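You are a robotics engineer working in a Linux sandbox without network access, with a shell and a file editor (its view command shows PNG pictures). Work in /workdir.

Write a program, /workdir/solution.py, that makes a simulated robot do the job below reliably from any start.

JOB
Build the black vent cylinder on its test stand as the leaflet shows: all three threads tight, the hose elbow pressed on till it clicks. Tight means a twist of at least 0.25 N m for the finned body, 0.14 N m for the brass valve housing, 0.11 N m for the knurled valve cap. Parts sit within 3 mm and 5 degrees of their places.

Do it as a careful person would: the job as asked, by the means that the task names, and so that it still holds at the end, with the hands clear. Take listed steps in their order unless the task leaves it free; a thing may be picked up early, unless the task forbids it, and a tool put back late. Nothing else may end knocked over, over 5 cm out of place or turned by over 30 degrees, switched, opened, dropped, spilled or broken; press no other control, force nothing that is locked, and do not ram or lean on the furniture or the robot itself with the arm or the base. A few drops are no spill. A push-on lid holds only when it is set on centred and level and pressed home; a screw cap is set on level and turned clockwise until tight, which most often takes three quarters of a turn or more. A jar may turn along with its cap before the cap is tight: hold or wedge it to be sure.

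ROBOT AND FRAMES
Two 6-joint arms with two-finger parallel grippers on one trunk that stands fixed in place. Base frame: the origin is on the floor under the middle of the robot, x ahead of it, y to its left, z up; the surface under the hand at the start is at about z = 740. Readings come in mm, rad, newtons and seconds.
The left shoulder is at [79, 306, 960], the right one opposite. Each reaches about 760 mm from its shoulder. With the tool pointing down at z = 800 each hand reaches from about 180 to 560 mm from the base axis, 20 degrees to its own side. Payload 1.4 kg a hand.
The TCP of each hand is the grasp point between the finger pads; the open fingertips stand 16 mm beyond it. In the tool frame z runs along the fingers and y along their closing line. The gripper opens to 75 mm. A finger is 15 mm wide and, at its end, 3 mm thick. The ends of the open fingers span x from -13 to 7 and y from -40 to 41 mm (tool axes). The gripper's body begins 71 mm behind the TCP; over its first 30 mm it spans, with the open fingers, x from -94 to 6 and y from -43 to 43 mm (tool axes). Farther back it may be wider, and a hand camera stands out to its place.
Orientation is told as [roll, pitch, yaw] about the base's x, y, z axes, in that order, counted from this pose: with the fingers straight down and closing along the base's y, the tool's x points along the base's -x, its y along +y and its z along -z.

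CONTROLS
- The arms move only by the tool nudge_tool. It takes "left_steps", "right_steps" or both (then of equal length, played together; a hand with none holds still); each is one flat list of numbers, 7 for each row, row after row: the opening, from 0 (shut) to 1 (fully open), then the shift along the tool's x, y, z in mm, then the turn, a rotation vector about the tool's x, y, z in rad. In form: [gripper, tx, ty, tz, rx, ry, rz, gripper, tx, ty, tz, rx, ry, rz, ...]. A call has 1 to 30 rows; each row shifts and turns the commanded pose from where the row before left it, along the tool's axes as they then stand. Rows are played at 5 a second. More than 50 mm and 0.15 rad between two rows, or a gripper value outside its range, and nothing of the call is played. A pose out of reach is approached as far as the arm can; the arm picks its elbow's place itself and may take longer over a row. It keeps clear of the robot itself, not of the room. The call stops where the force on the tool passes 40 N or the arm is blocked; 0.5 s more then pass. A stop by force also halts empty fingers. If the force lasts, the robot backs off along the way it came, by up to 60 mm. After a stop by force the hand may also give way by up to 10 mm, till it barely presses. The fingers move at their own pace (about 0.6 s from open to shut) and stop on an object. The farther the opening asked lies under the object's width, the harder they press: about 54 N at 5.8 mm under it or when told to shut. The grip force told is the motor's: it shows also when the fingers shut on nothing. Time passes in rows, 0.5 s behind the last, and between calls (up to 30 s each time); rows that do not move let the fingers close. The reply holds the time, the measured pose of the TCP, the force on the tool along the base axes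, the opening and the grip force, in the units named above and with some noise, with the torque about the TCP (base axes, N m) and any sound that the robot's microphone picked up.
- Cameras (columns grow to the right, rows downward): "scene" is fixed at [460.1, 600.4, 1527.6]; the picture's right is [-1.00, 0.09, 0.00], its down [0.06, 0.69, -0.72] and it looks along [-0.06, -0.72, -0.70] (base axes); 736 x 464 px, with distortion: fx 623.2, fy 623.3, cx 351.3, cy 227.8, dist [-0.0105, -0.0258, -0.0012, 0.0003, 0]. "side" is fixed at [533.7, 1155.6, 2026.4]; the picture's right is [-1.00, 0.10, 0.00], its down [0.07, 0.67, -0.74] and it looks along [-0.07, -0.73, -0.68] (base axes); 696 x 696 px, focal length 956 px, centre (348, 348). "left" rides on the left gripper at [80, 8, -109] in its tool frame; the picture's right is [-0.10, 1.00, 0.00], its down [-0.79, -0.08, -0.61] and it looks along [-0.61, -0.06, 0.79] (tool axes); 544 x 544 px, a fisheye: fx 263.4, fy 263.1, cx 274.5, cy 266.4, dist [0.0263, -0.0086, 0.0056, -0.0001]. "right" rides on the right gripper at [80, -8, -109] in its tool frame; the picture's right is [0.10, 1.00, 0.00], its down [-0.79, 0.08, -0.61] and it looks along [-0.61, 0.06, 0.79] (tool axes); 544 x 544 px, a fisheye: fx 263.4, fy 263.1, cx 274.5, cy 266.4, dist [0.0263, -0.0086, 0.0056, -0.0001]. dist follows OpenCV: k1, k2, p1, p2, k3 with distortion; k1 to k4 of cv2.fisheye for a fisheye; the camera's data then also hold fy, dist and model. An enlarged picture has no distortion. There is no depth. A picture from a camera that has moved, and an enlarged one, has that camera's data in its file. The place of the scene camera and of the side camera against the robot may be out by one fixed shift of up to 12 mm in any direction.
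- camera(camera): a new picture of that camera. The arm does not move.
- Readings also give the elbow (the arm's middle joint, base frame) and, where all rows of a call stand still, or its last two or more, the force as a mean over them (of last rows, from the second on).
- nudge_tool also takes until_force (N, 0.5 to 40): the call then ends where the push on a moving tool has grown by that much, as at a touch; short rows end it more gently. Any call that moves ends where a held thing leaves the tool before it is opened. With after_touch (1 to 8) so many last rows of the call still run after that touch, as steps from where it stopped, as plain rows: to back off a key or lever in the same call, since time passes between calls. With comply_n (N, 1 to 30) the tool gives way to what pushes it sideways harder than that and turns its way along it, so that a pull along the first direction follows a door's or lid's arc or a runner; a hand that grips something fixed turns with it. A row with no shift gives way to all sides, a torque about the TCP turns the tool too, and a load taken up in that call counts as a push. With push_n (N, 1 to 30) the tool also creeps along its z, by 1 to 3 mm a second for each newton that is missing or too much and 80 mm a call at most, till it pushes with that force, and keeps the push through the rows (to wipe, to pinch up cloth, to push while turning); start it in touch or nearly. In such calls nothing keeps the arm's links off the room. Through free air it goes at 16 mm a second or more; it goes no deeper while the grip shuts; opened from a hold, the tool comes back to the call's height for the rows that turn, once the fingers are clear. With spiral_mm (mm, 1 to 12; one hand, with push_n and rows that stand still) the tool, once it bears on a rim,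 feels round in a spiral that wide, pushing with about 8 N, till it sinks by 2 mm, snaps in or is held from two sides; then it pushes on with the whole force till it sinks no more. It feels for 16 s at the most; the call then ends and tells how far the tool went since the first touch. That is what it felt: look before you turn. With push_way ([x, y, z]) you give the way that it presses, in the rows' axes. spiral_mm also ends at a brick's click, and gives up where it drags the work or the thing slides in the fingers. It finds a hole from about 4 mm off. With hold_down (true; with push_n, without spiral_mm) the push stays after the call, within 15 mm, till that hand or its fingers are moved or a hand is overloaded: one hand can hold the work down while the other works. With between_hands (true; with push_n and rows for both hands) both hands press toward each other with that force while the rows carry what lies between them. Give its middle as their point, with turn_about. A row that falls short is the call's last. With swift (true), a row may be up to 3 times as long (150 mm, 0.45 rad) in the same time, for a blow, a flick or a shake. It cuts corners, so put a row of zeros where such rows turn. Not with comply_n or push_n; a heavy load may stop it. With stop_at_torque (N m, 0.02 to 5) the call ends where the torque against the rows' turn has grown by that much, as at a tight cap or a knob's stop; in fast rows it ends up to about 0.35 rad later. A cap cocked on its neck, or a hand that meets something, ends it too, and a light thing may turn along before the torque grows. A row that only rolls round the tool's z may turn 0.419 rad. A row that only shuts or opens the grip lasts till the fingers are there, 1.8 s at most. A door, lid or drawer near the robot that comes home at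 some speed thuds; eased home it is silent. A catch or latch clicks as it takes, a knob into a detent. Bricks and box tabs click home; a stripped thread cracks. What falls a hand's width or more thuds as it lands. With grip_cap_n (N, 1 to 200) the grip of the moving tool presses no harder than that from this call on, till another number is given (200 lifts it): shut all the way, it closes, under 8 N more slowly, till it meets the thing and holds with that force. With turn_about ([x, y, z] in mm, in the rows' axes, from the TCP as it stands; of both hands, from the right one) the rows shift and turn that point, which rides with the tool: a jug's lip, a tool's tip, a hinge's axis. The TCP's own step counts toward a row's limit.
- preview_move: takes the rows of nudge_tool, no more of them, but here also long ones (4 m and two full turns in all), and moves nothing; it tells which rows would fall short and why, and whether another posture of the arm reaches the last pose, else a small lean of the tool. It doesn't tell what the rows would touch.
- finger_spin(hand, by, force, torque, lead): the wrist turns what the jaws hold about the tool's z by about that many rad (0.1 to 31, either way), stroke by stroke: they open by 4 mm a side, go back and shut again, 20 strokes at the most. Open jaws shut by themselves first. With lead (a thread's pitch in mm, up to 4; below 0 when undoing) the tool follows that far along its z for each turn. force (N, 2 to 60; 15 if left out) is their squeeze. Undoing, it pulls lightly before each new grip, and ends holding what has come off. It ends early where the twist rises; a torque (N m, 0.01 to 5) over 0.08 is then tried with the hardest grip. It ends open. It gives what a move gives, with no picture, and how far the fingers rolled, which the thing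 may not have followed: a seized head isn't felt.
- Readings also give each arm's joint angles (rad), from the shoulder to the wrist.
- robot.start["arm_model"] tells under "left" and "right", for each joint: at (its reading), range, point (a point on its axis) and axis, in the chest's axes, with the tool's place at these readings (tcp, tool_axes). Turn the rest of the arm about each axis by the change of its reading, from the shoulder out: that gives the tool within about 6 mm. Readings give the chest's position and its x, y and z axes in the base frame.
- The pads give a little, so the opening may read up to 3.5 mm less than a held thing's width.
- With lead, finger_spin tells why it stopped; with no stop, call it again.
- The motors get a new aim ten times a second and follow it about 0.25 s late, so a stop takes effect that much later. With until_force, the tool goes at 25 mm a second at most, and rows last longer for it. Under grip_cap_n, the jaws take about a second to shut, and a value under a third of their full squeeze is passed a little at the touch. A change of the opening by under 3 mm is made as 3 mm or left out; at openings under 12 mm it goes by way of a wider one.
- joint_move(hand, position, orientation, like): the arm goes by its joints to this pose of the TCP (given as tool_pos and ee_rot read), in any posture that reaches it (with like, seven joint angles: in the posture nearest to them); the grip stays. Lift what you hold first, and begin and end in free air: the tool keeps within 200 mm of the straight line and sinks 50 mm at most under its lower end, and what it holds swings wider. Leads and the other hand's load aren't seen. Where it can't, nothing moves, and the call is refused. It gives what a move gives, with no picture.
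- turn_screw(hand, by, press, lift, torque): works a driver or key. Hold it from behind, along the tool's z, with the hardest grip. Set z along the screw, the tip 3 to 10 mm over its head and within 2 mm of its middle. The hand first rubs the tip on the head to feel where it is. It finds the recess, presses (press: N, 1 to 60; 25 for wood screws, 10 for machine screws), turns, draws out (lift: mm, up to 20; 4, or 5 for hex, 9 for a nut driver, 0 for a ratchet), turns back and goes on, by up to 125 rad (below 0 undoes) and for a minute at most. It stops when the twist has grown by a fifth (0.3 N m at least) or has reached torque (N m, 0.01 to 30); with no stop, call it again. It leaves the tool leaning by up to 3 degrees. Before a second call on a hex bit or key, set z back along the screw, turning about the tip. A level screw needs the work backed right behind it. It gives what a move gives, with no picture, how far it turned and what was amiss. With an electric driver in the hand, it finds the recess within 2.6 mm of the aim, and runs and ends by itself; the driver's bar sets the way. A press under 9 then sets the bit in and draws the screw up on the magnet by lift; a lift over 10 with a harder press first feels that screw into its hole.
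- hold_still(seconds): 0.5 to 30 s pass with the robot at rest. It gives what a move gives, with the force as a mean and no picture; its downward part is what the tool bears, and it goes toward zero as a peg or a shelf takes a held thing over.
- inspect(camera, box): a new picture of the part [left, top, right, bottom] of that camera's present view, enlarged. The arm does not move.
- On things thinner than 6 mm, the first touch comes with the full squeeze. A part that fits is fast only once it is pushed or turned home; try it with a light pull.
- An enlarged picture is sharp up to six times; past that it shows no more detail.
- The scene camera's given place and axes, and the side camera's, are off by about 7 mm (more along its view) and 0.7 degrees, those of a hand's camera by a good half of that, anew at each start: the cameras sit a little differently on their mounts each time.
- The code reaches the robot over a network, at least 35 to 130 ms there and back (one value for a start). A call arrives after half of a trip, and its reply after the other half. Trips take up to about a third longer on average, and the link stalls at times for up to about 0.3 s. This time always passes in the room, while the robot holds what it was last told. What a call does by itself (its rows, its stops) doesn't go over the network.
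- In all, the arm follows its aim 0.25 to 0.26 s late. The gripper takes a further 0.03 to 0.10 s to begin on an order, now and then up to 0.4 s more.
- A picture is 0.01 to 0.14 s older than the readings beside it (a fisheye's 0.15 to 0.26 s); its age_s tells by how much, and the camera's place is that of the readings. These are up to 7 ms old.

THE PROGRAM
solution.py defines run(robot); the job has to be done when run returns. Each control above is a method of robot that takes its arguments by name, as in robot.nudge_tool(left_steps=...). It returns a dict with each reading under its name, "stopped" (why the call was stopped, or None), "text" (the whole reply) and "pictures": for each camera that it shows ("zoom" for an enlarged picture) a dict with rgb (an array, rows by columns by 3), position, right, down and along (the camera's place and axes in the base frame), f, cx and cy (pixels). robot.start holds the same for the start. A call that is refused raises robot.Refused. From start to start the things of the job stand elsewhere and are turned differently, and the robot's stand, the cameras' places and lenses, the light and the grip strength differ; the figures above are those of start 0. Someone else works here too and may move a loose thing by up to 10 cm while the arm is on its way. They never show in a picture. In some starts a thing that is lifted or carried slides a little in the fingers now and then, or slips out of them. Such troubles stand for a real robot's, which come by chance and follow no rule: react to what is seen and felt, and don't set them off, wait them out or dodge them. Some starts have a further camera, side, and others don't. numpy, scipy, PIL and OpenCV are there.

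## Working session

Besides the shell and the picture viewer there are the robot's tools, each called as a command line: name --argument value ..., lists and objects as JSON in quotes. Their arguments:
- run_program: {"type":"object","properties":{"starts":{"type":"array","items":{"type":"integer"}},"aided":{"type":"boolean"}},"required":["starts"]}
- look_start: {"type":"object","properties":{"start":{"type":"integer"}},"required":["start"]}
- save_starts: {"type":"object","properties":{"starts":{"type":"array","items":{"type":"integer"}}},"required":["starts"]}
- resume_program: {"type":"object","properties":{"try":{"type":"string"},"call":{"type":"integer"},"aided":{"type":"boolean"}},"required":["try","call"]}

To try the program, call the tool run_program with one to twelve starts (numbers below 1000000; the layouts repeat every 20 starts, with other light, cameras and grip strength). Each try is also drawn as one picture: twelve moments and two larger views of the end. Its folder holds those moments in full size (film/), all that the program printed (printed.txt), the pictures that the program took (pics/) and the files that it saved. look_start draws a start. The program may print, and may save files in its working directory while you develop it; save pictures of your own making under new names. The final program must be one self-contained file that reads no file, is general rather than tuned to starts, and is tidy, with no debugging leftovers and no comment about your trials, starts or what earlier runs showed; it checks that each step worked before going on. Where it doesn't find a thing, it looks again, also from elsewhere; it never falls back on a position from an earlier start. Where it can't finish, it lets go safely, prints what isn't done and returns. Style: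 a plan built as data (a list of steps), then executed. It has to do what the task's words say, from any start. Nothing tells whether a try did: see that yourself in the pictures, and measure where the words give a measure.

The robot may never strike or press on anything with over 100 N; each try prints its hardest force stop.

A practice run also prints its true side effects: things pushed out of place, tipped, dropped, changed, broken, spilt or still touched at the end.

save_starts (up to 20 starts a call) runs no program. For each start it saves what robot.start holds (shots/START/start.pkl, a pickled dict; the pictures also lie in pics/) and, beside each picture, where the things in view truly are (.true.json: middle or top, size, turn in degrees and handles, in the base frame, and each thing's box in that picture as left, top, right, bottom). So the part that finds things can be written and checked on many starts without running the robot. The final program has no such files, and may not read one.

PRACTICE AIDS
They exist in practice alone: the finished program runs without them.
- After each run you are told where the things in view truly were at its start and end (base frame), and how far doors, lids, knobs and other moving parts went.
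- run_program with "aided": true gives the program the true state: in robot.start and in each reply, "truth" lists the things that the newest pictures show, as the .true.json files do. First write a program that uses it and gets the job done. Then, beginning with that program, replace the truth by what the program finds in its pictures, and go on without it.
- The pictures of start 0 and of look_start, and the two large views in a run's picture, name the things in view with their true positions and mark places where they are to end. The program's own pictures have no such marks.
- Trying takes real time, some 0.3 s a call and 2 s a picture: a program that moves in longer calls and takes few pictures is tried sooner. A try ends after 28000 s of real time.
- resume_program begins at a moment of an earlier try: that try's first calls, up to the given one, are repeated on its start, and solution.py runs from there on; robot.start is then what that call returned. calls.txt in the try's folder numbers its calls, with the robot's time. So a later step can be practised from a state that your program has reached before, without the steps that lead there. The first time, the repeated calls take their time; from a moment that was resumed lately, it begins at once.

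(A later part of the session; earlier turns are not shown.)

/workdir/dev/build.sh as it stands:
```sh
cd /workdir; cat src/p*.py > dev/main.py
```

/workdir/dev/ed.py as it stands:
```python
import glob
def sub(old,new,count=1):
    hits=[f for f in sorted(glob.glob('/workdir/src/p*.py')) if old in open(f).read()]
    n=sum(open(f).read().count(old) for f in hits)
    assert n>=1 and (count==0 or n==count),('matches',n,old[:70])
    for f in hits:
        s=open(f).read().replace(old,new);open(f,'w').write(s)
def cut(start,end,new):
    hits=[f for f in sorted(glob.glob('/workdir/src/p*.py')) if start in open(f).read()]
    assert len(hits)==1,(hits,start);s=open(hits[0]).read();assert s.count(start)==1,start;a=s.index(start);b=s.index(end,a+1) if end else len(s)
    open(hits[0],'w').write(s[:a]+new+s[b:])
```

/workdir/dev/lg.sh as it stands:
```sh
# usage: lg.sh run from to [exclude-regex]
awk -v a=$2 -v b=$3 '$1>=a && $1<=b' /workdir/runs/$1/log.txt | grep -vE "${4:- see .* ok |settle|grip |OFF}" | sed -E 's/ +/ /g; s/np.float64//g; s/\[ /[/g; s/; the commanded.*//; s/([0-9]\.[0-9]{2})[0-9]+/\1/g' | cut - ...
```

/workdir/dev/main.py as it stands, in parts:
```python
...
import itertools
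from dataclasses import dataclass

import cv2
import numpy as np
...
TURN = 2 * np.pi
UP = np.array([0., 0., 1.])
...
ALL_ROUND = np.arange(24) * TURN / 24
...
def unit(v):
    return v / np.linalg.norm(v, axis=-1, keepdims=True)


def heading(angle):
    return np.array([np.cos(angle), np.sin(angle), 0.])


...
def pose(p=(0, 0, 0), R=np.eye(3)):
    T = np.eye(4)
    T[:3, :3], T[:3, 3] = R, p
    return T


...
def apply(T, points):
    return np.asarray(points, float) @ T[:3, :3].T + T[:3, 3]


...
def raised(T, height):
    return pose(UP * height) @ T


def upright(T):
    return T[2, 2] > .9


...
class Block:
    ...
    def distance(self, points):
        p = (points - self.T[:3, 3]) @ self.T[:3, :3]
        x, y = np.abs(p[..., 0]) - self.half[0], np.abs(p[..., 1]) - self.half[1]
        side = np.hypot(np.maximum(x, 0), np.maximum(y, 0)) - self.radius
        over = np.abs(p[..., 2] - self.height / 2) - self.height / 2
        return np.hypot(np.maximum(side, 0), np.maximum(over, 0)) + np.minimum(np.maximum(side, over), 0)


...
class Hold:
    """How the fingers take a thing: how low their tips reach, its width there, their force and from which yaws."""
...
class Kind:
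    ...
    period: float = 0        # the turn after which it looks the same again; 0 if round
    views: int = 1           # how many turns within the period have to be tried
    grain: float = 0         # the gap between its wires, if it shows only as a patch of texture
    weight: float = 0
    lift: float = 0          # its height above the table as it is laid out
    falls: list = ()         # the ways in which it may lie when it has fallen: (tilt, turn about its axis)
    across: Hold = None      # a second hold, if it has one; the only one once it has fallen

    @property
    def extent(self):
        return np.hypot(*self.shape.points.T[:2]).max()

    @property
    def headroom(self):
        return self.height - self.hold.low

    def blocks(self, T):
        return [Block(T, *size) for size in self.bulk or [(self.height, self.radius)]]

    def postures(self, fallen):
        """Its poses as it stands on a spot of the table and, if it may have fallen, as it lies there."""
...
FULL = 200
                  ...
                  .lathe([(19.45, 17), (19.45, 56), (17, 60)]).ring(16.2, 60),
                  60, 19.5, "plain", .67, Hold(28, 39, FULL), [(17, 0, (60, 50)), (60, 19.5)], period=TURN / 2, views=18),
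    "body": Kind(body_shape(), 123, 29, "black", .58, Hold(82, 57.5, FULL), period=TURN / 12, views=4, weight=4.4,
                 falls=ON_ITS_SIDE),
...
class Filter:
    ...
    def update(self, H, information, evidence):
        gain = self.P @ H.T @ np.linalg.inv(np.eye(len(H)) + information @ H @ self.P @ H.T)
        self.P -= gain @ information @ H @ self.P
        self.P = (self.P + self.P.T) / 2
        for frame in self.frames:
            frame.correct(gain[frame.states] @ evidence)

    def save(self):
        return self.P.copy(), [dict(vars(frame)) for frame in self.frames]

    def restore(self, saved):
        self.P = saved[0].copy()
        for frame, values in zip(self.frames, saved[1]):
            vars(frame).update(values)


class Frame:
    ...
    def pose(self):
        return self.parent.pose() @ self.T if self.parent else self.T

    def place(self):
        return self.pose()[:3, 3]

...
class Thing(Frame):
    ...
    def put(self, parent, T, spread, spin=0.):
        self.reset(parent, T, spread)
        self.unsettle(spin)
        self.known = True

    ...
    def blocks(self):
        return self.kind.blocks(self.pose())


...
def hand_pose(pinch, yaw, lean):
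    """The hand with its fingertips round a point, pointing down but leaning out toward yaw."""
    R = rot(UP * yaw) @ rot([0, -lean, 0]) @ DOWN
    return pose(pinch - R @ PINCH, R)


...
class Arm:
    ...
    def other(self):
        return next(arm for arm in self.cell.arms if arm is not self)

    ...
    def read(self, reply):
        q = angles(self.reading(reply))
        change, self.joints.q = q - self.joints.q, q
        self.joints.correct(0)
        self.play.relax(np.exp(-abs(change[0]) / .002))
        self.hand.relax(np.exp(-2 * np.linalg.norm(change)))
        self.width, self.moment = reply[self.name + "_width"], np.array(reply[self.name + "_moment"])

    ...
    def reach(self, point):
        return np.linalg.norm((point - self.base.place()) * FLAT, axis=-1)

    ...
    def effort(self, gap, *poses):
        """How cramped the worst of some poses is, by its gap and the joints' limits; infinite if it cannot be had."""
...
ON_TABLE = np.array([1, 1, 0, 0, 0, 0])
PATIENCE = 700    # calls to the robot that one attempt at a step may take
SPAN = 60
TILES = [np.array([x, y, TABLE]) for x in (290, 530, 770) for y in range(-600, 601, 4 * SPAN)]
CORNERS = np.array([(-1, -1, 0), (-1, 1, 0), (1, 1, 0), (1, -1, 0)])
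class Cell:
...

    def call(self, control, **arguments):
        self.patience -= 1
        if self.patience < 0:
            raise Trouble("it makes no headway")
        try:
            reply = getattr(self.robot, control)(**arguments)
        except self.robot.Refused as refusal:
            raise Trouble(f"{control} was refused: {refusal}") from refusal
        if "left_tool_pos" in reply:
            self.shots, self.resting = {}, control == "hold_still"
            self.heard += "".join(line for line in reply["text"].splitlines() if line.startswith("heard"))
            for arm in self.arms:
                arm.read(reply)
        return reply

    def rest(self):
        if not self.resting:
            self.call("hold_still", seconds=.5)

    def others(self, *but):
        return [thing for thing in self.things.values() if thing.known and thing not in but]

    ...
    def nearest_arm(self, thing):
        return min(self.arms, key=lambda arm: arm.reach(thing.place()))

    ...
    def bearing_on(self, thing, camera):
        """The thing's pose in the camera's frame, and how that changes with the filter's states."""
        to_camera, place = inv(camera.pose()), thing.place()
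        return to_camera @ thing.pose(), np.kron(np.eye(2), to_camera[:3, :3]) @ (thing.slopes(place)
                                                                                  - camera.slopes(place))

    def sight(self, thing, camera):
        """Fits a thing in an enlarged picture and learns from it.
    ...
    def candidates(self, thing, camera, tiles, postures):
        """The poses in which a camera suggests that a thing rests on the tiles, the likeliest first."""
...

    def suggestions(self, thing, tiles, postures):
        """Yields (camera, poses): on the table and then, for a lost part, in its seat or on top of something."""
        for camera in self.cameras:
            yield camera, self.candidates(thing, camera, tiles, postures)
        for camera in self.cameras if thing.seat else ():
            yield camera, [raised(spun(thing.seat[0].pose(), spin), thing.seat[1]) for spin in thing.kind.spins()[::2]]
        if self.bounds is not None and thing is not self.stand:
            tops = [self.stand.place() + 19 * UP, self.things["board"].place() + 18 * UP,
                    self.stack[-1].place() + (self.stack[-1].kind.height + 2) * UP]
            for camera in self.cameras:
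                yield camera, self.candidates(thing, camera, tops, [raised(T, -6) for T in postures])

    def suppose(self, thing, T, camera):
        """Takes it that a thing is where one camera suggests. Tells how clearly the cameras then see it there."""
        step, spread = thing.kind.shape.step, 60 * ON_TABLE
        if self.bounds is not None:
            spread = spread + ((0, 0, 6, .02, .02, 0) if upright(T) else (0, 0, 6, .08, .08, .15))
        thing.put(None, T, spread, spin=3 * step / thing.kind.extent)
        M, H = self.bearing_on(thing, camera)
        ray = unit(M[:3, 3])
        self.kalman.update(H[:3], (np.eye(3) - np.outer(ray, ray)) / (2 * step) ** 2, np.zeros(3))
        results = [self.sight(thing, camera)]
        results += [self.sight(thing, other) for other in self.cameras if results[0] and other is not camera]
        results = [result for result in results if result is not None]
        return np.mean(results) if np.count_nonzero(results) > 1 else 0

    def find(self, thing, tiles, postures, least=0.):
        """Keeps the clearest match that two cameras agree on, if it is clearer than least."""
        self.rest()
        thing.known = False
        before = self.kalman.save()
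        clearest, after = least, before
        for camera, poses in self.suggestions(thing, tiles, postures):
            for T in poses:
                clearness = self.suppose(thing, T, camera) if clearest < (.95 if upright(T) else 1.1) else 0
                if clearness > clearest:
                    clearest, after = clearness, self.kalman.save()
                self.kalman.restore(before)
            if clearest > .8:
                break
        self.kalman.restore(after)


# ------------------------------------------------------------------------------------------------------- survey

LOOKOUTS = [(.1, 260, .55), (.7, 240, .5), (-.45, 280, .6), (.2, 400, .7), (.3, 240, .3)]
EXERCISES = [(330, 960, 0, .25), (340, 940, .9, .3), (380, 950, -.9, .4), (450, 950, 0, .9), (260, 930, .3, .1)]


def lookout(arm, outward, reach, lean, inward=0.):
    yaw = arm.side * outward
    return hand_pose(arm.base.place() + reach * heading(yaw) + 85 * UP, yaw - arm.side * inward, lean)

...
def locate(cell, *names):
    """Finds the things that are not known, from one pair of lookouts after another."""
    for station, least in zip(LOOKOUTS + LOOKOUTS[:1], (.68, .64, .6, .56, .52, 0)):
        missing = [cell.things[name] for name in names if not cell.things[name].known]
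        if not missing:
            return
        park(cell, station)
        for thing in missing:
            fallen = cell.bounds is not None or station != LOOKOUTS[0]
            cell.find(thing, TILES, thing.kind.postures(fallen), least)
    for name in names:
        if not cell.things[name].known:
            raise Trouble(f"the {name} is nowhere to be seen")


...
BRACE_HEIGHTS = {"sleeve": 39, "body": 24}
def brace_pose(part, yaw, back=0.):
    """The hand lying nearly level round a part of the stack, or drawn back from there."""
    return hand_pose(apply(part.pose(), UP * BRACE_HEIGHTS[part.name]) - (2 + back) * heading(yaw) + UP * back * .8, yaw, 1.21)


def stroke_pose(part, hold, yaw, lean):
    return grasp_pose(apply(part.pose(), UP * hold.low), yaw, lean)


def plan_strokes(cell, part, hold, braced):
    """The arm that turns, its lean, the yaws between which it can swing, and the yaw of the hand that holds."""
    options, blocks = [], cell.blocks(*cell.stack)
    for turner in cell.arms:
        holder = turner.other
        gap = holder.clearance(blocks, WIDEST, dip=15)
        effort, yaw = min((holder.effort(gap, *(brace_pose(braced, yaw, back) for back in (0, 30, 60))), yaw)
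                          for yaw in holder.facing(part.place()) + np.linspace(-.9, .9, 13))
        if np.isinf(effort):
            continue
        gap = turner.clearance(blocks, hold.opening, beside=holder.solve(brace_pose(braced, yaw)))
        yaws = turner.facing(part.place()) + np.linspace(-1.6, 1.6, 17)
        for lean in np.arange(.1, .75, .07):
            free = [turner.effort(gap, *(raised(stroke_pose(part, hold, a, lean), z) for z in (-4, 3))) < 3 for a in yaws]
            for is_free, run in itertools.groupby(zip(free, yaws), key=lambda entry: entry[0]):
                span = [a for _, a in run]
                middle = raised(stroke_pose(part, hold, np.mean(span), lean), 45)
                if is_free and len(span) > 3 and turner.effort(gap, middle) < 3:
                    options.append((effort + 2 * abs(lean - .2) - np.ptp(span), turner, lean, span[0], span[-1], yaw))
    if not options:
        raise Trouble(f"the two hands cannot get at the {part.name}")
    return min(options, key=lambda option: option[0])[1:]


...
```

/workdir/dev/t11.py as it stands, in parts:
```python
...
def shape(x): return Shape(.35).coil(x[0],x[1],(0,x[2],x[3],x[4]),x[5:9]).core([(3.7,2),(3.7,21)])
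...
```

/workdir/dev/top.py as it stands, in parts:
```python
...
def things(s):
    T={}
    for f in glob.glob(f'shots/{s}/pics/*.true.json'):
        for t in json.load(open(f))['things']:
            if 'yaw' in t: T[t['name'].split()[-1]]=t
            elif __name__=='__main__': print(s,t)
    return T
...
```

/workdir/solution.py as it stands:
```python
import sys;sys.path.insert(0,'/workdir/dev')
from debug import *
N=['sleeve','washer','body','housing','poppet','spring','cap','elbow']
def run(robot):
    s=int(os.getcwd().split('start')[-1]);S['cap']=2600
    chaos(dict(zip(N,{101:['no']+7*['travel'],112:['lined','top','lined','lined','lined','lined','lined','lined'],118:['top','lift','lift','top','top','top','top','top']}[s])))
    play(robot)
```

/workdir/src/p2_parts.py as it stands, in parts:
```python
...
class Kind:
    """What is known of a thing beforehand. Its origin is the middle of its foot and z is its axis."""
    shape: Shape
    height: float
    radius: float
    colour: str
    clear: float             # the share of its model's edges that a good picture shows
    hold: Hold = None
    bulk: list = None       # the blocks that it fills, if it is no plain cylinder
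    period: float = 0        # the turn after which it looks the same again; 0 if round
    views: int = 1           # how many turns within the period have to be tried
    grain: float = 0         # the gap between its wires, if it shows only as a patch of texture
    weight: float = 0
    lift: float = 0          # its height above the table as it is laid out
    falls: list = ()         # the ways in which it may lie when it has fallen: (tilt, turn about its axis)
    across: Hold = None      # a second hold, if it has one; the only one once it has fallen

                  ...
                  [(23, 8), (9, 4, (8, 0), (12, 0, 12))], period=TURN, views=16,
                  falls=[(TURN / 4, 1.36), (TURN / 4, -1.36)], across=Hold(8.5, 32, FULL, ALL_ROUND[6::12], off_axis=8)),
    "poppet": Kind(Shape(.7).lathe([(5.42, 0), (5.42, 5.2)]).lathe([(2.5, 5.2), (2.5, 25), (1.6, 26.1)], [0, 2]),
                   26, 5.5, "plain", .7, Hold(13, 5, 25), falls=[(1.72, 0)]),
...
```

```bash
cd /workdir; sed -n 1021,1067p runs/038_start112/log.txt | grep -E "suppose|FIND" | sed -E 's/ +/ /g' | cut -c1-150; echo; sed -n 1124,1280p runs/038_start112/log.txt | grep -E "suppose|FIND|spring.* ok" | sed -E 's/ +/ /g' | cut -c1-150
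```

```text
1239 1033 < suppose poppet scene [255.2 35.4 746.1] [-1. -0.3 -0.1] 0.00
1239 1033 < suppose poppet scene [197.7 11.1 746.1] [ 0.9 0.5 -0.1] 0.00
1239 1033 < suppose poppet scene [ 195.7 -161.4 746.1] [ 0. 1. -0.1] 0.00
1242 1033 < suppose poppet scene [510.7 441.2 746.1] [ 0. 1. -0.1] 0.00
1242 1033 < suppose poppet scene [248.5 -39.2 746.1] [ 0. 1. -0.1] 0.00
1261 1033 < suppose poppet side [857.5 -79.1 746.1] [ 0.3 -1. -0.1] 0.00
1262 1033 < suppose poppet side [842.4 18.8 746.1] [ 0.3 -1. -0.1] 0.00
1263 1033 < suppose poppet side [ 865.3 -131.9 746.1] [ 0.3 -1. -0.1] 0.00
1264 1033 < suppose poppet side [856.1 -43.4 746.1] [-0.3 1. -0.1] 0.00
1264 1033 < suppose poppet side [ 375.6 -117.5 746.1] [-0.5 -0.9 -0.1] 0.00
1280 1033 < suppose poppet left [486.3 709. 746.1] [ 1. 0. -0.1] 0.00
1281 1033 < suppose poppet left [484.4 649.7 746.1] [ 1. 0.3 -0.1] 0.00
1282 1033 < suppose poppet left [528. 643.9 746.1] [ 1. 0.3 -0.1] 0.00
1283 1033 < suppose poppet left [662.2 652.7 746.1] [ 0.3 1. -0.1] 0.00
1284 1033 < suppose poppet left [609.5 719.8 746.1] [ 1. 0. -0.1] 0.00
1299 1033 < suppose poppet right [792.3 679.5 746.1] [-0.3 1. -0.1] 0.00
1299 1033 < suppose poppet right [784.2 693.4 746.1] [ 0.9 0.5 -0.1] 0.00
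1300 1033 < suppose poppet right [869.5 644.6 746.1] [ 0.3 1. -0.1] 0.00
1301 1033 < suppose poppet right [ 880.4 -681. 746.1] [-0.9 0.5 -0.1] 0.00
1302 1033 < suppose poppet right [ 578.6 -166.6 746.1] [ 1. 0.3 -0.1] 0.00
1306 1033 < suppose poppet scene [488.4 147.6 959.3] [-0. 0. 1.] 1.03
1306 1033 FIND poppet True [488.5 147.1 959.8] [-0. 0. 1.] err [5.4 1.1 0.8] cpu 37.0

1392 1132 < suppose spring scene [230.1 -83.2 744.9] [0. 1. 0.] 0.00
1392 1132 < suppose spring scene [230.1 -60.2 744.9] [-0. -1. 0.] 0.00
1392 1132 < suppose spring scene [ 220.1 -182.3 744.9] [0. 1. 0.] 0.00
1392 1132 < suppose spring scene [ 220.1 -159.3 744.9] [-0. -1. 0.] 0.00
1393 1132 < suppose spring scene [182.6 314.9 744.9] [0. 1. 0.] 0.00
1412 1132 < suppose spring side [851.8 -74.4 744.9] [-0.3 1. 0. ] 0.00
1413 1132 < suppose spring side [845.9 -52.1 744.9] [ 0.3 -1. 0. ] 0.00
1414 1132 < suppose spring side [760.8 -99.2 744.9] [-0.3 1. 0. ] 0.00
1415 1132 < suppose spring side [754.8 -77. 744.9] [ 0.3 -1. 0. ] 0.00
1416 1132 see spring side ok q=0.56 sh=0.81 d2=0 w2=0 [-0. -0.6 -1.9 0.4 1.6 0.6] err [ -13.6 556.7 -230.4]
1418 1132 < suppose spring side [458. 702.6 744.9] [1. 0. 0.] 0.00
1434 1132 see spring left ok q=0.54 sh=1.00 d2=1 w2=1 [ 0.5 3. -12.1 -3. 0.6 -0.3] err [ 272.3 152.7 -226.5]
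1437 1132 < suppose spring left [748.7 298.7 744.9] [1. 0. 0.] 0.00
1438 1132 see spring left ok q=0.54 sh=1.00 d2=1 w2=0 [ 0.3 1.4 -10.5 -2. 0.7 -0.3] err [ 272.2 152.5 -228.5]
1441 1132 < suppose spring left [771.7 298.7 744.9] [-1. 0. 0.] 0.00
1442 1132 see spring left ok q=0.49 sh=1.00 d2=3 w2=1 [-0.9 -1.9 2.6 0.2 -0.9 0.4] err [ 139.1 571.2 -231.6]
1443 1132 < suppose spring left [610.9 719.6 744.9] [1. 0. 0.] 0.00
1444 1132 see spring left ok q=0.54 sh=1.00 d2=6 w2=3 [-13.7 6.4 -15.4 -0.2 5.7 -2.2] err [ 133.5 565.1 -225.6]
1445 1132 < suppose spring left [633.9 719.6 744.9] [-1. 0. 0.] 0.00
1446 1132 < suppose spring left [692.7 88.9 740. ] [0. 0. 1.] 0.00
1462 1132 see spring right ok q=0.70 sh=1.00 d2=2 w2=1 [-3.6 -5.2 16.8 0.2 -2.5 -0.8] err [ 222.3 -628.2 -236.8]
1464 1132 < suppose spring right [ 696.7 -491. 744.9] [0. 1. 0.] 0.00
1465 1132 see spring right ok q=0.69 sh=1.00 d2=2 w2=1 [-3.8 -5.5 17.6 0.1 -1.5 -0.5] err [ 222.3 -628.2 -236.7]
1467 1132 < suppose spring right [ 696.7 -468. 744.9] [-0. -1. 0.] 0.00
1468 1132 see spring right ok q=0.48 sh=1.00 d2=3 w2=2 [-6.4 -3.4 14.5 6.5 4.1 2.2] err [ 333.1 -791.2 -233. ]
1469 1132 < suppose spring right [ 819.8 -646.8 744.9] [-0.9 0.5 0. ] 0.00
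1470 1132 see spring right ok q=0.50 sh=1.00 d2=7 w2=3 [-15. -4.3 31.3 5.1 3.4 1.7] err [ 339.1 -793.4 -237.6]
1471 1132 < suppose spring right [ 799.9 -635.3 744.9] [ 0.9 -0.5 0. ] 0.00
1472 1132 see spring right ok q=0.73 sh=0.26 d2=1 w2=0 [-0.2 -1.7 2.1 -0.3 0.3 -0.1] err [ 88.9 -314.6 -231.5]
1473 1132 see spring scene ok q=0.55 sh=0.28 d2=9 w2=4 [-16.5 -2.4 -15.3 2.1 5.2 -0.7] err [ 73.1 -321. -218. ]
1475 1132 < suppose spring right [ 560.7 -171. 744.9] [1. 0.3 0. ] 0.49
1476 1132 see spring scene ok q=0.65 sh=0.52 d2=1 w2=1 [-1.1 -0. 2.1 0.3 -1. 0.9] err [ 4.9 1.6 -0.5]
1477 1132 see spring side ok q=0.71 sh=0.55 d2=0 w2=0 [-0.2 -0.7 -0.1 0.2 -0.2 0.2] err [ 4.8 1. -0.1]
1479 1132 < suppose spring scene [488.5 147.1 964.2] [-0. 0. 1.] 0.52
1480 1132 see spring side ok q=0.64 sh=0.61 d2=0 w2=0 [ 1. 0.4 -3.7 0.2 0.5 -0.5] err [5.3 1.7 0.6]
1481 1132 see spring scene ok q=0.68 sh=0.54 d2=0 w2=0 [-0.7 1.1 0.2 -0.1 -0.7 0.6] err [ 4.8 0.9 -0.1]
1483 1132 < suppose spring side [488.5 147.1 964.2] [-0. 0. 1.] 0.51
1484 1132 see spring left ok q=0.50 sh=0.51 d2=1 w2=1 [-6.5 1.1 10.2 0.5 -0.3 -0.7] err [10.3 -1.7 -1.1]
1485 1132 see spring scene ok q=0.65 sh=0.55 d2=3 w2=1 [-6.2 -2.3 0.7 0.5 -1. 0.9] err [5. 0.7 0.5]
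1486 1132 see spring side ok q=0.67 sh=0.55 d2=1 w2=0 [ 0.5 0.5 -0.1 0.2 0.2 -0.2] err [4.9 1.1 0.3]
1487 1132 < suppose spring left [488.5 147.1 964.2] [-0. 0. 1.] 0.70
1488 1132 see spring right ok q=0.46 sh=0.58 d2=8 w2=3 [40.3 2.6 25.5 1.7 0.2 0.3] err [25.4 31.6 -7.9]
1489 1132 see spring scene ok q=0.63 sh=0.51 d2=11 w2=4 [-18.5 18.4 -24.8 0.6 -0.5 0.4] err [ 6.7 4.4 -1. ]
1490 1132 see spring side ok q=0.71 sh=0.56 d2=1 w2=0 [ 0.1 -3.4 1.4 0.1 -0.5 0.5] err [5.1 1.7 0.3]
1491 1132 < suppose spring right [488.5 147.1 964.2] [-0. 0. 1.] 0.69
1495 1132 see spring scene ok q=0.64 sh=1.00 d2=12 w2=8 [ 1.1 7.1 -44. -0.2 2.2 2.4] err [ -19.1 -110.7 22.8]
1498 1132 < suppose spring scene [464.2 38.1 986.1] [0. 1. 0.] 0.00
1499 1132 see spring scene ok q=0.66 sh=1.00 d2=18 w2=10 [ 2.7 7.6 -49.3 3.1 2.7 3.2] err [ -20.5 -114.9 25.3]
1502 1132 < suppose spring scene [464.2 61.1 986.1] [-0. -1. 0.] 0.00
1503 1132 see spring scene ok q=0.71 sh=1.00 d2=8 w2=6 [-1.5 -4.3 37.8 0.2 -0. 0. ] err [-18.8 -92.1 6.2]
1506 1132 < suppose spring scene [463.6 41.4 981.2] [0. 0. 1.] 0.00
1507 1132 < suppose spring scene [438.5 99.8 757.9] [-0.9 0.5 0. ] 0.00
1508 1132 see spring scene ok q=0.61 sh=1.00 d2=6 w2=8 [ 3.6 -0.6 -38.8 -0.8 1.6 -0.3] err [ -54. -47.2 -210. ]
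1509 1132 see spring side ok q=0.49 sh=1.00 d2=18 w2=6 [ 9.9 18.4 2.3 -2.8 -1.9 1.2] err [ -55.2 -34.2 -224. ]
1510 1132 see spring left ok q=0.74 sh=0.48 d2=16 w2=5 [ 2. 3.6 3.8 0. -0.1 -0.2] err [ -52.7 -32.7 -222.4]
1511 1132 see spring right ok q=0.66 sh=0.54 d2=8 w2=2 [ 0.5 -2.7 -2.8 0.6 -0.2 -0.4] err [ -53.6 -32.6 -223. ]
1511 1132 < suppose spring scene [418.6 111.3 757.9] [ 0.9 -0.5 0. ] 0.97
1511 1132 FIND spring True [419.4 119.1 752.5] [ 0.9 -0.5 0. ] err [ -53.6 -32.6 -223. ] cpu 43.2
1516 1192 see spring scene ok q=0.75 sh=0.47 d2=3 w2=1 [ 0.7 1.5 -0.1 -0.2 -0.1 0.3] err [ -53.4 -32.3 -223.5]
1518 1192 see spring right ok q=0.67 sh=0.51 d2=17 w2=3 [ 0.9 -2. -2.8 0.3 -0.2 -0.1] err [ -54. -32.2 -223.7]
1523 1196 see spring left ok q=0.48 sh=0.24 d2=2 w2=1 [ 2. -0.8 -0.2 -0.2 -0.2 -0.2] err [ -52.7 -31.6 -224.1]
1524 1196 see spring right ok q=0.67 sh=0.50 d2=5 w2=1 [-0.3 -0.8 -0.4 0.5 -0.2 0. ] err [ -53.1 -31.8 -224.3]
1558 1215 < suppose spring scene [229.2 -86. 744.9] [0. 1. 0.] 0.00
1558 1215 < suppose spring scene [229.2 -63. 744.9] [-0. -1. 0.] 0.00
1558 1215 < suppose spring scene [ 218.2 -190. 744.9] [0. 1. 0.] 0.00
1558 1215 < suppose spring scene [ 218.2 -167. 744.9] [-0. -1. 0.] 0.00
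1559 1215 < suppose spring scene [182.6 314.9 744.9] [0. 1. 0.] 0.00
1578 1215 < suppose spring side [851.8 -74.4 744.9] [-0.3 1. 0. ] 0.00
1579 1215 < suppose spring side [845.9 -52.1 744.9] [ 0.3 -1. 0. ] 0.00
1580 1215 see spring side ok q=0.46 sh=1.00 d2=0 w2=0 [-0.3 0.6 1.9 1.3 2.7 -0.8] err [ -8.6 504.7 -230.9]
1582 1215 see spring left ok q=0.51 sh=1.00 d2=22 w2=6 [ 0.9 -9.4 -4.9 0.8 0.4 -0.5] err [ -12.4 503. -237.8]
1582 1215 < suppose spring side [461.5 652.2 744.9] [1. 0. 0.] 0.50
1583 1215 < suppose spring side [484.5 652.2 744.9] [-1. 0. 0.] 0.00
1584 1215 see spring side ok q=0.48 sh=1.00 d2=7 w2=3 [ 6. 2.4 -13.1 5.3 0. 6.1] err [ 276.2 -229.7 -229.9]
1585 1215 see spring scene ok q=0.57 sh=1.00 d2=23 w2=7 [-4.6 -7.8 3.1 4.4 0.1 2.3] err [ 274.4 -223.2 -225.2]
1586 1215 see spring left ok q=0.48 sh=0.78 d2=1 w2=0 [-1.9 -0.2 -1.3 -0.3 0.2 0.7] err [ 274.2 -223.8 -225.1]
1587 1215 see spring right ok q=0.55 sh=1.00 d2=10 w2=3 [-3.2 -3. -0.1 -0. 0.1 0.6] err [ 274.2 -225.1 -226.5]
1587 1215 < suppose spring side [760.5 -98.1 744.9] [-0.3 1. 0. ] 0.80
1587 1215 FIND spring True [757.9 -89.5 748.9] [-0.2 1. 0. ] err [ 274.2 -225.1 -226.5] cpu 22.3
```

```bash
cd /workdir; grep -l "left the tool" runs/*/log.txt; grep -nE -B6 -A3 "left the tool" runs/034_start3/log.txt | grep -v " see " | sed -E 's/ +/ /g' | cut -c1-200; grep -nE "TROUBLE|>> (mount|close_on)" runs/034_start3/log.txt | sed -E 's/ +/ /g' | cut -c1-150 | head -40
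```

```text
runs/029_start7/log.txt
runs/034_start3/log.txt
222- 275 209 settle right 2 [-0.1 -0.7 0.3 0. -0.1 -0.2]
223- 276 210 grip right 52.9
227- 281 213 < pick [11.9 -0. 47.3] lean 17.4 roll 0.0 w 52.9 meant [11.3 0. 47.8]
228: 282 216 ! stopped in row 7 (right hand): the held thing left the tool; the commanded pose is now the measured one []
229: 282 216 TEXT stopped in row 7 (right hand): the held thing left the tool; the commanded pose is now the measured one
230: 282 216 TROUBLE in mount the right arm was stopped: stopped in row 7 (right hand): the held thing left the tool; the commanded pose is now the measured one
231- 282 216 >> recover 
232- 283 220 >> mount sleeve cpu 22
--
681- 772 605 < watch [-0.9 0.3 75.1] tilt [-0.1 -0. ] guide [0.1 0.1] in hand [ 1.1 -0.1 17.5] lean 17.1 roll 0.0 w 51.7
682- 773 608 < press (np.float64(2.5), 0.0) [ 0.5 -0.6 74.5] tilt [-0.3 -0.1] F [-1.1 -0.5 0.1]
683: 774 610 ! stopped in row 2 (right hand): the held thing left the tool; the commanded pose is now the measured one []
684: 774 610 TROUBLE in press the right arm was stopped: stopped in row 2 (right hand): the held thing left the tool; the commanded pose is now the measured one
685: 774 610 TROUBLE in mount the right arm was stopped: stopped in row 2 (right hand): the held thing left the tool; the commanded pose is now the measured one
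686- 774 610 >> recover 
687- 779 622 >> mount washer cpu 54
206: 253 190 >> mount sleeve cpu 19
230: 282 216 TROUBLE in mount the right arm was stopped: stopped in row 7 (right hand): the held thing left the tool; the commanded pose is now the me
232: 283 220 >> mount sleeve cpu 22
332: 384 299 >> mount washer cpu 30
594: 653 500 TROUBLE in mount the washer does not go onto the sleeve
608: 677 528 >> mount washer cpu 45
622: 693 542 TROUBLE in pick the washer is no longer where it was
623: 693 542 TROUBLE in mount the washer is no longer where it was
625: 697 550 >> mount washer cpu 48
684: 774 610 TROUBLE in press the right arm was stopped: stopped in row 2 (right hand): the held thing left the tool; the commanded pose is now the me
685: 774 610 TROUBLE in mount the right arm was stopped: stopped in row 2 (right hand): the held thing left the tool; the commanded pose is now the me
687: 779 622 >> mount washer cpu 54
715: 817 651 TROUBLE in mount the left arm has no free way
```

```bash
cd /workdir; grep -nE -B8 -A2 "left the tool" runs/029_start7/log.txt | grep -v " see " | sed -E 's/ +/ /g' | cut -c1-200; sh dev/lg.sh 034_start3 384 560 | head -70
```

```text
309- 440 410 settle left 1 [ 0.5 -0.3 -0.4 0.2 -0.1 0.2]
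310- 441 412 grip left 33.1
311- 443 420 ! stopped in row 4 (left hand): the torque grew by the amount asked; the commanded pose is now the measured one []
312- 445 422 < stroke 1.50 True [ 0.1 0.1 62.3] [ 0.2 -0.3] Mz -0.1 w 32.9
314- 451 430 settle left 3 [ 0.7 -1.3 0. 0.3 -0.1 -0.1]
315- 452 431 grip left 33.4
316: 453 438 ! stopped in row 30 (left hand): the held thing left the tool; the commanded pose is now the measured one []
317- 455 440 < stroke 1.45 False [ 0.1 0.1 62.2] [ 0.4 -0. ] Mz 0.01 w 0.0
--
430- 653 745 < stroke 2.15 False [ 0.1 -0. 114.9] [0.3 0.2] Mz 0.09 w 23.2
432- 657 753 settle left 1 [-0.3 0.2 -0.4 -0.1 0.1 -0.3]
433- 658 754 grip left 23.2
434- 660 762 < stroke 3.09 False [ 0.1 -0. 114.4] [0.4 0.3] Mz 0.28 w 23.2
436- 664 768 settle left 1 [-0.6 0.4 -0.7 -0.1 0.1 -0.4]
437- 665 769 grip left 23.2
438: 667 778 ! stopped in row 4 (left hand): the held thing left the tool; the commanded pose is now the measured one []
439- 669 780 < stroke 1.62 False [ 0.1 -0. 113.9] [0.5 0.3] Mz -0.01 w 0.0
441- 675 788 settle left 3 [ 0.3 -1.3 0.2 -0. -0. -0.1]
442- 676 789 grip left 23.2
443: 678 798 ! stopped in row 7 (left hand): the held thing left the tool; the commanded pose is now the measured one []
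444- 680 801 < stroke 1.76 False [ 0.1 -0. 113.8] [0.4 0.9] Mz -0.01 w 0.0
446- 685 809 settle left 2 [-0.6 0.7 1.4 0.1 -0. 0. ]
447- 686 810 grip left 23.2
448: 688 819 ! stopped in row 3 (left hand): the held thing left the tool; the commanded pose is now the measured one []
449- 690 821 < stroke 1.56 False [ 0.1 -0. 113.8] [0.5 1.1] Mz 0.09 w 0.0
451- 696 829 settle left 3 [-0.5 0.8 0.7 -0.1 0. -0.1]
452- 697 830 grip left 23.2
453- 699 838 ! stopped in row 4 (left hand): the torque grew by the amount asked; the commanded pose is now the measured one []
454- 701 841 < stroke 1.47 True [ 0.1 -0. 113.7] [0. 1.1] Mz -0.02 w 23.5
456- 707 848 settle left 3 [ 0.9 -0.4 -0.1 0. 0.1 0.2]
457- 708 849 grip left 23.2
458: 710 857 ! stopped in row 3 (left hand): the held thing left the tool; the commanded pose is now the measured one []
459- 712 860 < stroke 1.56 False [ 0.1 -0. 113.6] [0.1 0.7] Mz 0.0 w 0.0
461- 717 866 settle left 2 [-0.3 -0.5 -1. -0.1 -0. -0.5]
462- 718 868 grip left 23.2
463: 719 872 ! stopped in row 19 (left hand): the held thing left the tool; the commanded pose is now the measured one []
464- 721 875 < stroke 0.86 False [ 0.1 -0. 113.5] [-0.2 0.7] Mz -0.04 w 0.0
466- 725 879 settle left 1 [-0.4 1.1 -1.2 0.4 0. -0.1]
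467- 726 880 grip left 23.2
468: 728 889 ! stopped in row 8 (left hand): the held thing left the tool; the commanded pose is now the measured one []
469- 730 892 < stroke 1.79 False [ 0.1 -0. 113.4] [-0.5 0.2] Mz 0.03 w 0.0
471- 734 898 settle left 1 [-0.5 -1.2 0.8 -0.2 -0. -0.5]
472- 735 899 grip left 23.2
473: 736 903 ! stopped in row 18 (left hand): the held thing left the tool; the commanded pose is now the measured one []
474- 738 906 < stroke 0.81 False [ 0.1 -0. 113.3] [-0.4 0.6] Mz 0.02 w 0.0
476- 743 911 settle left 2 [ 0.5 0.5 0.6 0.2 -0. -0.2]
477- 744 912 grip left 23.2
478: 746 921 ! stopped in row 6 (left hand): the held thing left the tool; the commanded pose is now the measured one []
479- 748 923 < stroke 1.69 False [ 0.1 -0. 113.4] [-0.8 0.2] Mz 0.08 w 0.0
 384 299 < seated sleeve [-0.2 0.3 18.8] [0.1 -0. ]
 384 299 >> mount washer cpu 30
 395 309 >> pick ('right', 'washer', 'lean 0.40 r 545')
 417 335 < pick [-2.1 -0.1 8.7] lean 22.5 roll -1.2 w 52.3 meant [0.6 -0. 11.8]
 428 345 < watch [-1.3 4. 99.5] tilt [0.5 -1.4] guide [0.1 0.1] in hand [-2.1 -0.1 8.4] lean 22.4 roll -2.4 w 52.3
 442 353 < watch [-0.1 -1. 81.1] tilt [0.4 -0.3] guide [0.1 0.1] in hand [-2. -0.1 8.3] lean 22.5 roll -2.8 w 52.3
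 455 360 < watch [0.5 -0.8 74.6] tilt [0.2 -0. ] guide [0.1 0.1] in hand [-2.1 -0.1 8.3] lean 22.6 roll -3.0 w 52.3
 456 363 < press ((2.5), 0.0) [1.1 1.4 73.4] tilt [-0.2 -0.1] F [-3.4 -2. -0.1]
 457 364 < press ((2.5), 0) [0.2 1.7 72.6] tilt [-0.2 -0.1] F [0. -0.3 0.9]
 458 365 < press ((2.5), 0) [0.1 -0.1 70.6] tilt [-0.2 -0.1] F [3.6 1.7 0.9]
 459 366 < press ((2.5), 0) [-0.1 0.4 69.4] tilt [0.1 0.1] F [1.6 -0.1 0.1]
 460 367 < press ((2.63), 0) [-0.5 -0. 68. ] tilt [-0. 0.] F [0.5 0.2 0.8]
 461 368 < press ((2.5), 0) [-0.2 -0.5 67.5] tilt [-0.1 -0. ] F [1.6 0.7 0.7]
 462 369 < press ((2.5), 1.0) [-0. -0.3 66.9] tilt [-0.1 0.1] F [-1.2 -0.2 0.3]
 463 370 < press ((2.5), 2.0) [0.1 -0.5 66.5] tilt [0.2 0.2] F [-2. -1. 1.3]
 464 371 < press ((2.5), 3.0) [-0.1 -0.4 66.3] tilt [0.3 0.1] F [1.4 0.3 3.6]
 465 375 < wiggle (3.0,) [-0.9 0.3 66. ] tilt [-0. -0.2] F [-0.4 0.3 2.7]
 474 376 < watch [-0.6 0.4 66.3] tilt [-0. -0.4] guide [0.1 0.1] in hand [-2.1 -0.1 8.2] lean 22.5 roll -3.2 w 52.3
 475 379 < press ((2.5), 3.0) [-0.9 0.9 66.3] tilt [0.1 -0.3] F [-2.4 -1. 3.8]
 476 383 < wiggle (3.0,) [-0.7 0.5 66.3] tilt [0.1 -0.2] F [-1. -0.8 4.1]
 485 384 < watch [-0.6 0.5 66.3] tilt [0.2 -0.3] guide [0.1 0.1] in hand [-2.1 -0.1 8.1] lean 22.5 roll -3.3 w 52.3
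 486 386 < press ((2.5), 3.0) [-0.6 0.5 66.3] tilt [0.2 -0.3] F [-1.3 -0.3 4.6]
 498 391 < watch [0.3 -0.8 82.1] tilt [-0.1 0.1] guide [0.1 0.1] in hand [-2. -0.1 8.2] lean 22.5 roll -3.4 w 52.3
 510 397 < watch [-0.6 -0.2 75.5] tilt [-0.2 -0.1] guide [0.1 0.1] in hand [-2. -0.1 8.1] lean 22.5 roll -3.4 w 52.3
 511 399 < press ((2.5), 0.0) [-1.9 -0.6 71.8] tilt [0.4 0.2] F [-2.8 -1. 0. ]
 512 401 < press ((2.5), 0) [-0. 0.1 69.5] tilt [0.2 0.1] F [-0.4 -0.6 0.3]
 513 402 < press ((2.5), 0) [-0.3 0.6 67.9] tilt [0.2 0.1] F [0.3 0.4 -0.2]
 514 403 < press ((2.5), 0) [0.2 0.2 67.5] tilt [0.1 0. ] F [-2.9 -1.7 3.1]
 515 404 < press ((2.5), 1.0) [-0.5 0.8 67.3] tilt [-0.1 -0.1] F [-1.2 -0.6 4.1]
 516 405 < press ((2.5), 2.0) [-0.7 0.8 67.1] tilt [0. -0.] F [0.2 -0.8 2.9]
 517 406 < press ((2.5), 3.0) [-0.7 1.2 66.8] tilt [-0. 0.1] F [-3.9 -3. 5.3]
 518 410 < wiggle (3.0,) [-0.4 -0.4 66.3] tilt [-0.1 -0.1] F [-1.4 -1.1 5.2]
 527 411 < watch [-0.5 0.3 66.6] tilt [-0.1 -0.1] guide [0.1 0.1] in hand [-2.1 -0.1 8. ] lean 22.4 roll -3.5 w 52.3
 528 413 < press ((2.5), 3.0) [-0.3 0. 66.5] tilt [-0.1 -0.1] F [-1. 0.1 4.6]
 529 417 < wiggle (3.0,) [-0.5 0.8 66.5] tilt [-0. -0.3] F [-1.9 -2. 6.4]
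 538 419 < watch [-0.5 0.5 66.5] tilt [-0. -0.3] guide [0.1 0.1] in hand [-2. -0.1 8. ] lean 22.4 roll -3.5 w 52.3
 539 421 < press ((2.5), 3.0) [-0.2 0.1 66.4] tilt [0. -0.2] F [-2.7 -0.8 5.4]
 552 426 < watch [0.3 -0.4 82.6] tilt [-0.2 -0.1] guide [0.1 0.1] in hand [-2. -0.1 8.1] lean 22.4 roll -3.5 w 52.3
```

```bash
cd /workdir/dev; cat > /tmp/e1.py <<'EOF'
from ed import *
cut('    def suggestions(self, thing, tiles, postures):','', '''    def suppose(self, thing, T, camera):
        """Takes it that a thing is where one camera suggests. Tells how clearly the cameras then see it there."""
        step, spread = thing.kind.shape.step, 60 * ON_TABLE
        if self.surveyed:
            spread = spread + ((0, 0, 6, .02, .02, 0) if upright(T) else (0, 0, 6, .08, .08, .15))
        thing.put(None, T, spread, spin=3 * step / thing.kind.extent)
        if self.surveyed and self.nearest_arm(thing).reach(thing.place()) > FARTHEST:
            return 0
        M, H = self.bearing_on(thing, camera)
        ray = unit(M[:3, 3])
        self.kalman.update(H[:3], (np.eye(3) - np.outer(ray, ray)) / (2 * step) ** 2, np.zeros(3))
        results = [self.sight(thing, camera)]
        results += [self.sight(thing, other) for other in self.cameras if results[0] and other is not camera]
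        results = [result for result in results if result is not None]
        middle = apply(thing.pose(), UP * thing.kind.height / 2)
        buried = any(block.distance(middle) < 1 for other in self.others(thing) for block in other.blocks()[:1])
        return np.mean(results) if np.count_nonzero(results) > 1 and not (buried and thing.kind.grain) else 0

    def suppose_seated(self, thing):
        """Takes it that a part has fallen into its seat. Tells how clearly the best two cameras see it there."""
        guide, height = thing.seat
        thing.put(guide, pose(UP * height), (.5, .5, 3, .02, .02, 0), spin=TURN)
        clearness = np.mean(sorted(self.sight(thing, camera) or 0 for camera in self.cameras)[-2:])
        thing.put(None, thing.pose(), (1, 1, 1, .02, .02, 0), spin=.2)
        return .85 * clearness

    def guesses(self, thing, tiles, postures):
        """Yields lists of suppositions: on the table and then, for a lost part, in its seat or on top of something."""
        def suggested(spots, ways):
            for camera in self.cameras:
                yield [partial(self.suppose, thing, T, camera) for T in self.candidates(thing, camera, spots, ways)]

        yield from suggested(tiles, postures)
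        if thing.seat:
            yield [partial(self.suppose_seated, thing)]
        if self.surveyed and thing is not self.stand:
            yield from suggested([self.stand.place() + 19 * UP, self.things["board"].place() + 18 * UP,
                                  self.stack[-1].place() + (self.stack[-1].kind.height + 2) * UP],
                                 [raised(T, -6) for T in postures])

    def find(self, thing, tiles, postures, least=0.):
        """Keeps the clearest match that two cameras agree on, if it is clearer than least."""
        self.rest()
        thing.known = False
        before = self.kalman.save()
        clearest, after = least, before
        for guesses in self.guesses(thing, tiles, postures):
            for guess in guesses:
                clearness, enough = guess(), .95 if upright(thing.pose()) else 1.1
                if clearness > clearest:
                    clearest, after = clearness, self.kalman.save()
                self.kalman.restore(before)
                if clearness > enough:
                    break
            if clearest > .8:
                break
        self.kalman.restore(after)


''')
sub('from dataclasses import dataclass\n','from dataclasses import dataclass\nfrom functools import partial\n')
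sub('SPAN = 60\n','FARTHEST = 715    # no hand gets at a thing that lies farther than this from its shoulder\nSPAN = 60\n')
sub('''    def call(self, control, **arguments):''','''    @property
    def surveyed(self):
        return self.bounds is not None

    def call(self, control, **arguments):''')
sub('fallen = cell.bounds is not None or','fallen = cell.surveyed or')
sub('(.68, .64, .6, .56, .52, 0)','(.72, .68, .64, .58, .52, 0)')
sub('''    return hand_pose(apply(part.pose(), UP * BRACE_HEIGHTS[part.name]) - (2 + back) * heading(yaw) + UP * back * .8, yaw, 1.21)''',
'''    middle = apply(part.pose(), UP * BRACE_HEIGHTS[part.name])
    return hand_pose(middle - (2 + back) * heading(yaw) + .8 * back * UP, yaw, 1.21)''')
sub('''            free = [turner.effort(gap, *(raised(stroke_pose(part, hold, a, lean), z) for z in (-4, 3))) < 3 for a in yaws]''',
'''            poses = [stroke_pose(part, hold, a, lean) for a in yaws]
            free = [turner.effort(gap, raised(T, -4), raised(T, 3)) < 3 for T in poses]''')
sub('''60, 19.5, "plain", .67, Hold(28, 39, FULL), [(17, 0, (60, 50)), (60, 19.5)], period=TURN / 2, views=18),''',
'''60, 19.5, "plain", .67, Hold(28, 39, FULL), [(17, 0, (60, 50)), (60, 19.5)],
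                  period=TURN / 2, views=18),''')
EOF
python /tmp/e1.py; sh build.sh; awk 'length>120{print FILENAME": "FNR}' ../src/p*.py; python -c "import main"; python -m pyflakes main.py 2>&1 | head; python -m pycodestyle --max-line-length=120 main.py 2>&1 | head; cat ../src/p*.py > ../solution.py
```

```text
../src/p2_parts.py: 181
../src/p2_parts.py: 196
../src/p9_build.py: 164
../src/p9_build.py: 184
python3.13: No module named pyflakes
python3.13: No module named pycodestyleTraceback (most recent call last):
  File "/tmp/e1.py", line 1, in <module>
    from ed import *
ModuleNotFoundError: No module named 'ed'
```

```bash
cd /workdir/dev; python - <<'EOF'
s=open('/tmp/e1.py').read()
s=s.replace('''        buried = any(block.distance(middle) < 1 for other in self.others(thing) for block in other.blocks()[:1])
        return np.mean(results) if np.count_nonzero(results) > 1 and not (buried and thing.kind.grain) else 0
''','''        is_label = thing.kind.grain and self.stand.blocks()[0].distance(middle) < 1
        return np.mean(results) if np.count_nonzero(results) > 1 and not is_label else 0
''')
exec(s)
EOF
sh build.sh; awk 'length>120{print FILENAME": "FNR}' ../src/p*.py; python -c "import main"; cat ../src/p*.py > ../solution.py; grep -n "FIND" ../runs/034_start1/log.txt | head -20 | cut -c1-150
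```

```text
../src/p2_parts.py: 197
7:   8     6 FIND washer True [652.5  86.6 762. ] [0. 0. 1.] err [5.5 0.6 0. ] cpu 0.4
13:  12     6 FIND board True [ 379.6 -243.5  740. ] [0. 0. 1.] err [-2.4  3.5  0. ] cpu 0.5
19:  16     6 FIND stand True [ 500.6 -127.1  740. ] [0. 0. 1.] err [-2.4  0.9  0. ] cpu 2.8
25:  20     6 FIND body True [ 640.9 -154.9  740. ] [0. 0. 1.] err [-2.1  1.1  0. ] cpu 1.0
31:  24     6 FIND sleeve True [525.5  25.4 740. ] [0. 0. 1.] err [-0.5  1.4  0. ] cpu 0.4
37:  28     6 FIND leaflet True [ 770.4 -328.9  740. ] [0. 0. 1.] err ? cpu 0.7
104: 130    71 FIND cap True [ 332.5 -132.   740. ] [0. 0. 1.] err [-3.5 -1.   0. ] cpu 0.9
110: 134    71 FIND housing True [432.8   9.6 740. ] [0. 0. 1.] err [-2.2 -0.4 -0.1] cpu 1.4
115: 137    71 FIND elbow True [ 413.4 -378.7  740. ] [0. 0. 1.] err [-4.6 -1.5  0. ] cpu 0.8
120: 140    71 FIND poppet True [ 434.8 -326.2  740. ] [0. 0. 1.] err [-4.2 -1.2  0. ] cpu 1.0
126: 144    71 FIND spring True [463.2 -46.8 740. ] [0. 0. 1.] err [-2.8 -0.8  0. ] cpu 1.4
```

```bash
cd /workdir/dev; python - <<'EOF'
from ed import *
sub('''                  falls=[(TURN / 4, 1.36), (TURN / 4, -1.36)], across=Hold(8.5, 32, FULL, ALL_ROUND[6::12], off_axis=8)),''',
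'''                  falls=[(TURN / 4, 1.36), (TURN / 4, -1.36)],
                  across=Hold(8.5, 32, FULL, ALL_ROUND[6::12], off_axis=8)),''')
sub('''    bulk: list = None       #''','''    bulk: list = None        #''')
EOF
sh build.sh; awk 'length>120{print FILENAME": "FNR}' ../src/p*.py; python -c "import main"; cat ../src/p*.py > ../solution.py
```

```text
(no output)
```

run_program --starts '[201]'

```text
start 201: the program ran to its end; ended at 1528 s after 1581 calls; force stops 0; side effects: none; picture: runs/039_start201/film.png
truly, at the start (base frame, mm): vent test stand middle [503.0, -128.0, 770.0], turned -144.0 degrees; vent sleeve middle [526.0, 24.0, 776.0], turned -47.0 degrees; sealing washer middle [647.0, 86.0, 764.0], turned 119.0 degrees; valve poppet middle [439.0, -325.0, 753.0], turned 8.0 degrees; valve spring middle [466.0, -46.0, 751.0], turned 107.0 degrees; finned body middle [643.0, -156.0, 801.0], turned -165.0 degrees; brass valve housing middle [435.0, 10.0, 759.0], turned 135.0 degrees; knurled valve cap middle [336.0, -131.0, 757.0], turned -111.0 degrees; hose elbow middle [426.0, -377.0, 751.0], turned 1.0 degrees; valve parts board middle [382.0, -247.0, 753.0], turned -135.0 degrees; washer rest middle [647.0, 86.0, 753.0], turned -151.0 degrees
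truly, at the end (base frame, mm): vent test stand middle [503.0, -128.0, 770.0], turned -144.0 degrees; vent sleeve middle [503.0, -129.0, 796.0], turned -79.0 degrees; sealing washer middle [503.0, -129.0, 820.0], turned 86.0 degrees; valve poppet middle [504.0, -129.0, 972.0], turned 22.0 degrees; valve spring middle [503.0, -129.0, 976.0], turned 122.0 degrees; finned body middle [503.0, -129.0, 883.0], turned -148.0 degrees; brass valve housing middle [503.0, -129.0, 954.0], turned 153.0 degrees; knurled valve cap middle [503.0, -129.0, 984.0], turned -124.0 degrees; hose elbow middle [497.0, -133.0, 1003.0], turned -144.0 degrees; valve parts board middle [382.0, -247.0, 753.0], turned -135.0 degrees
press on the hose elbow till it clicks: the elbow is no longer where it was
The vent cylinder is built.
```

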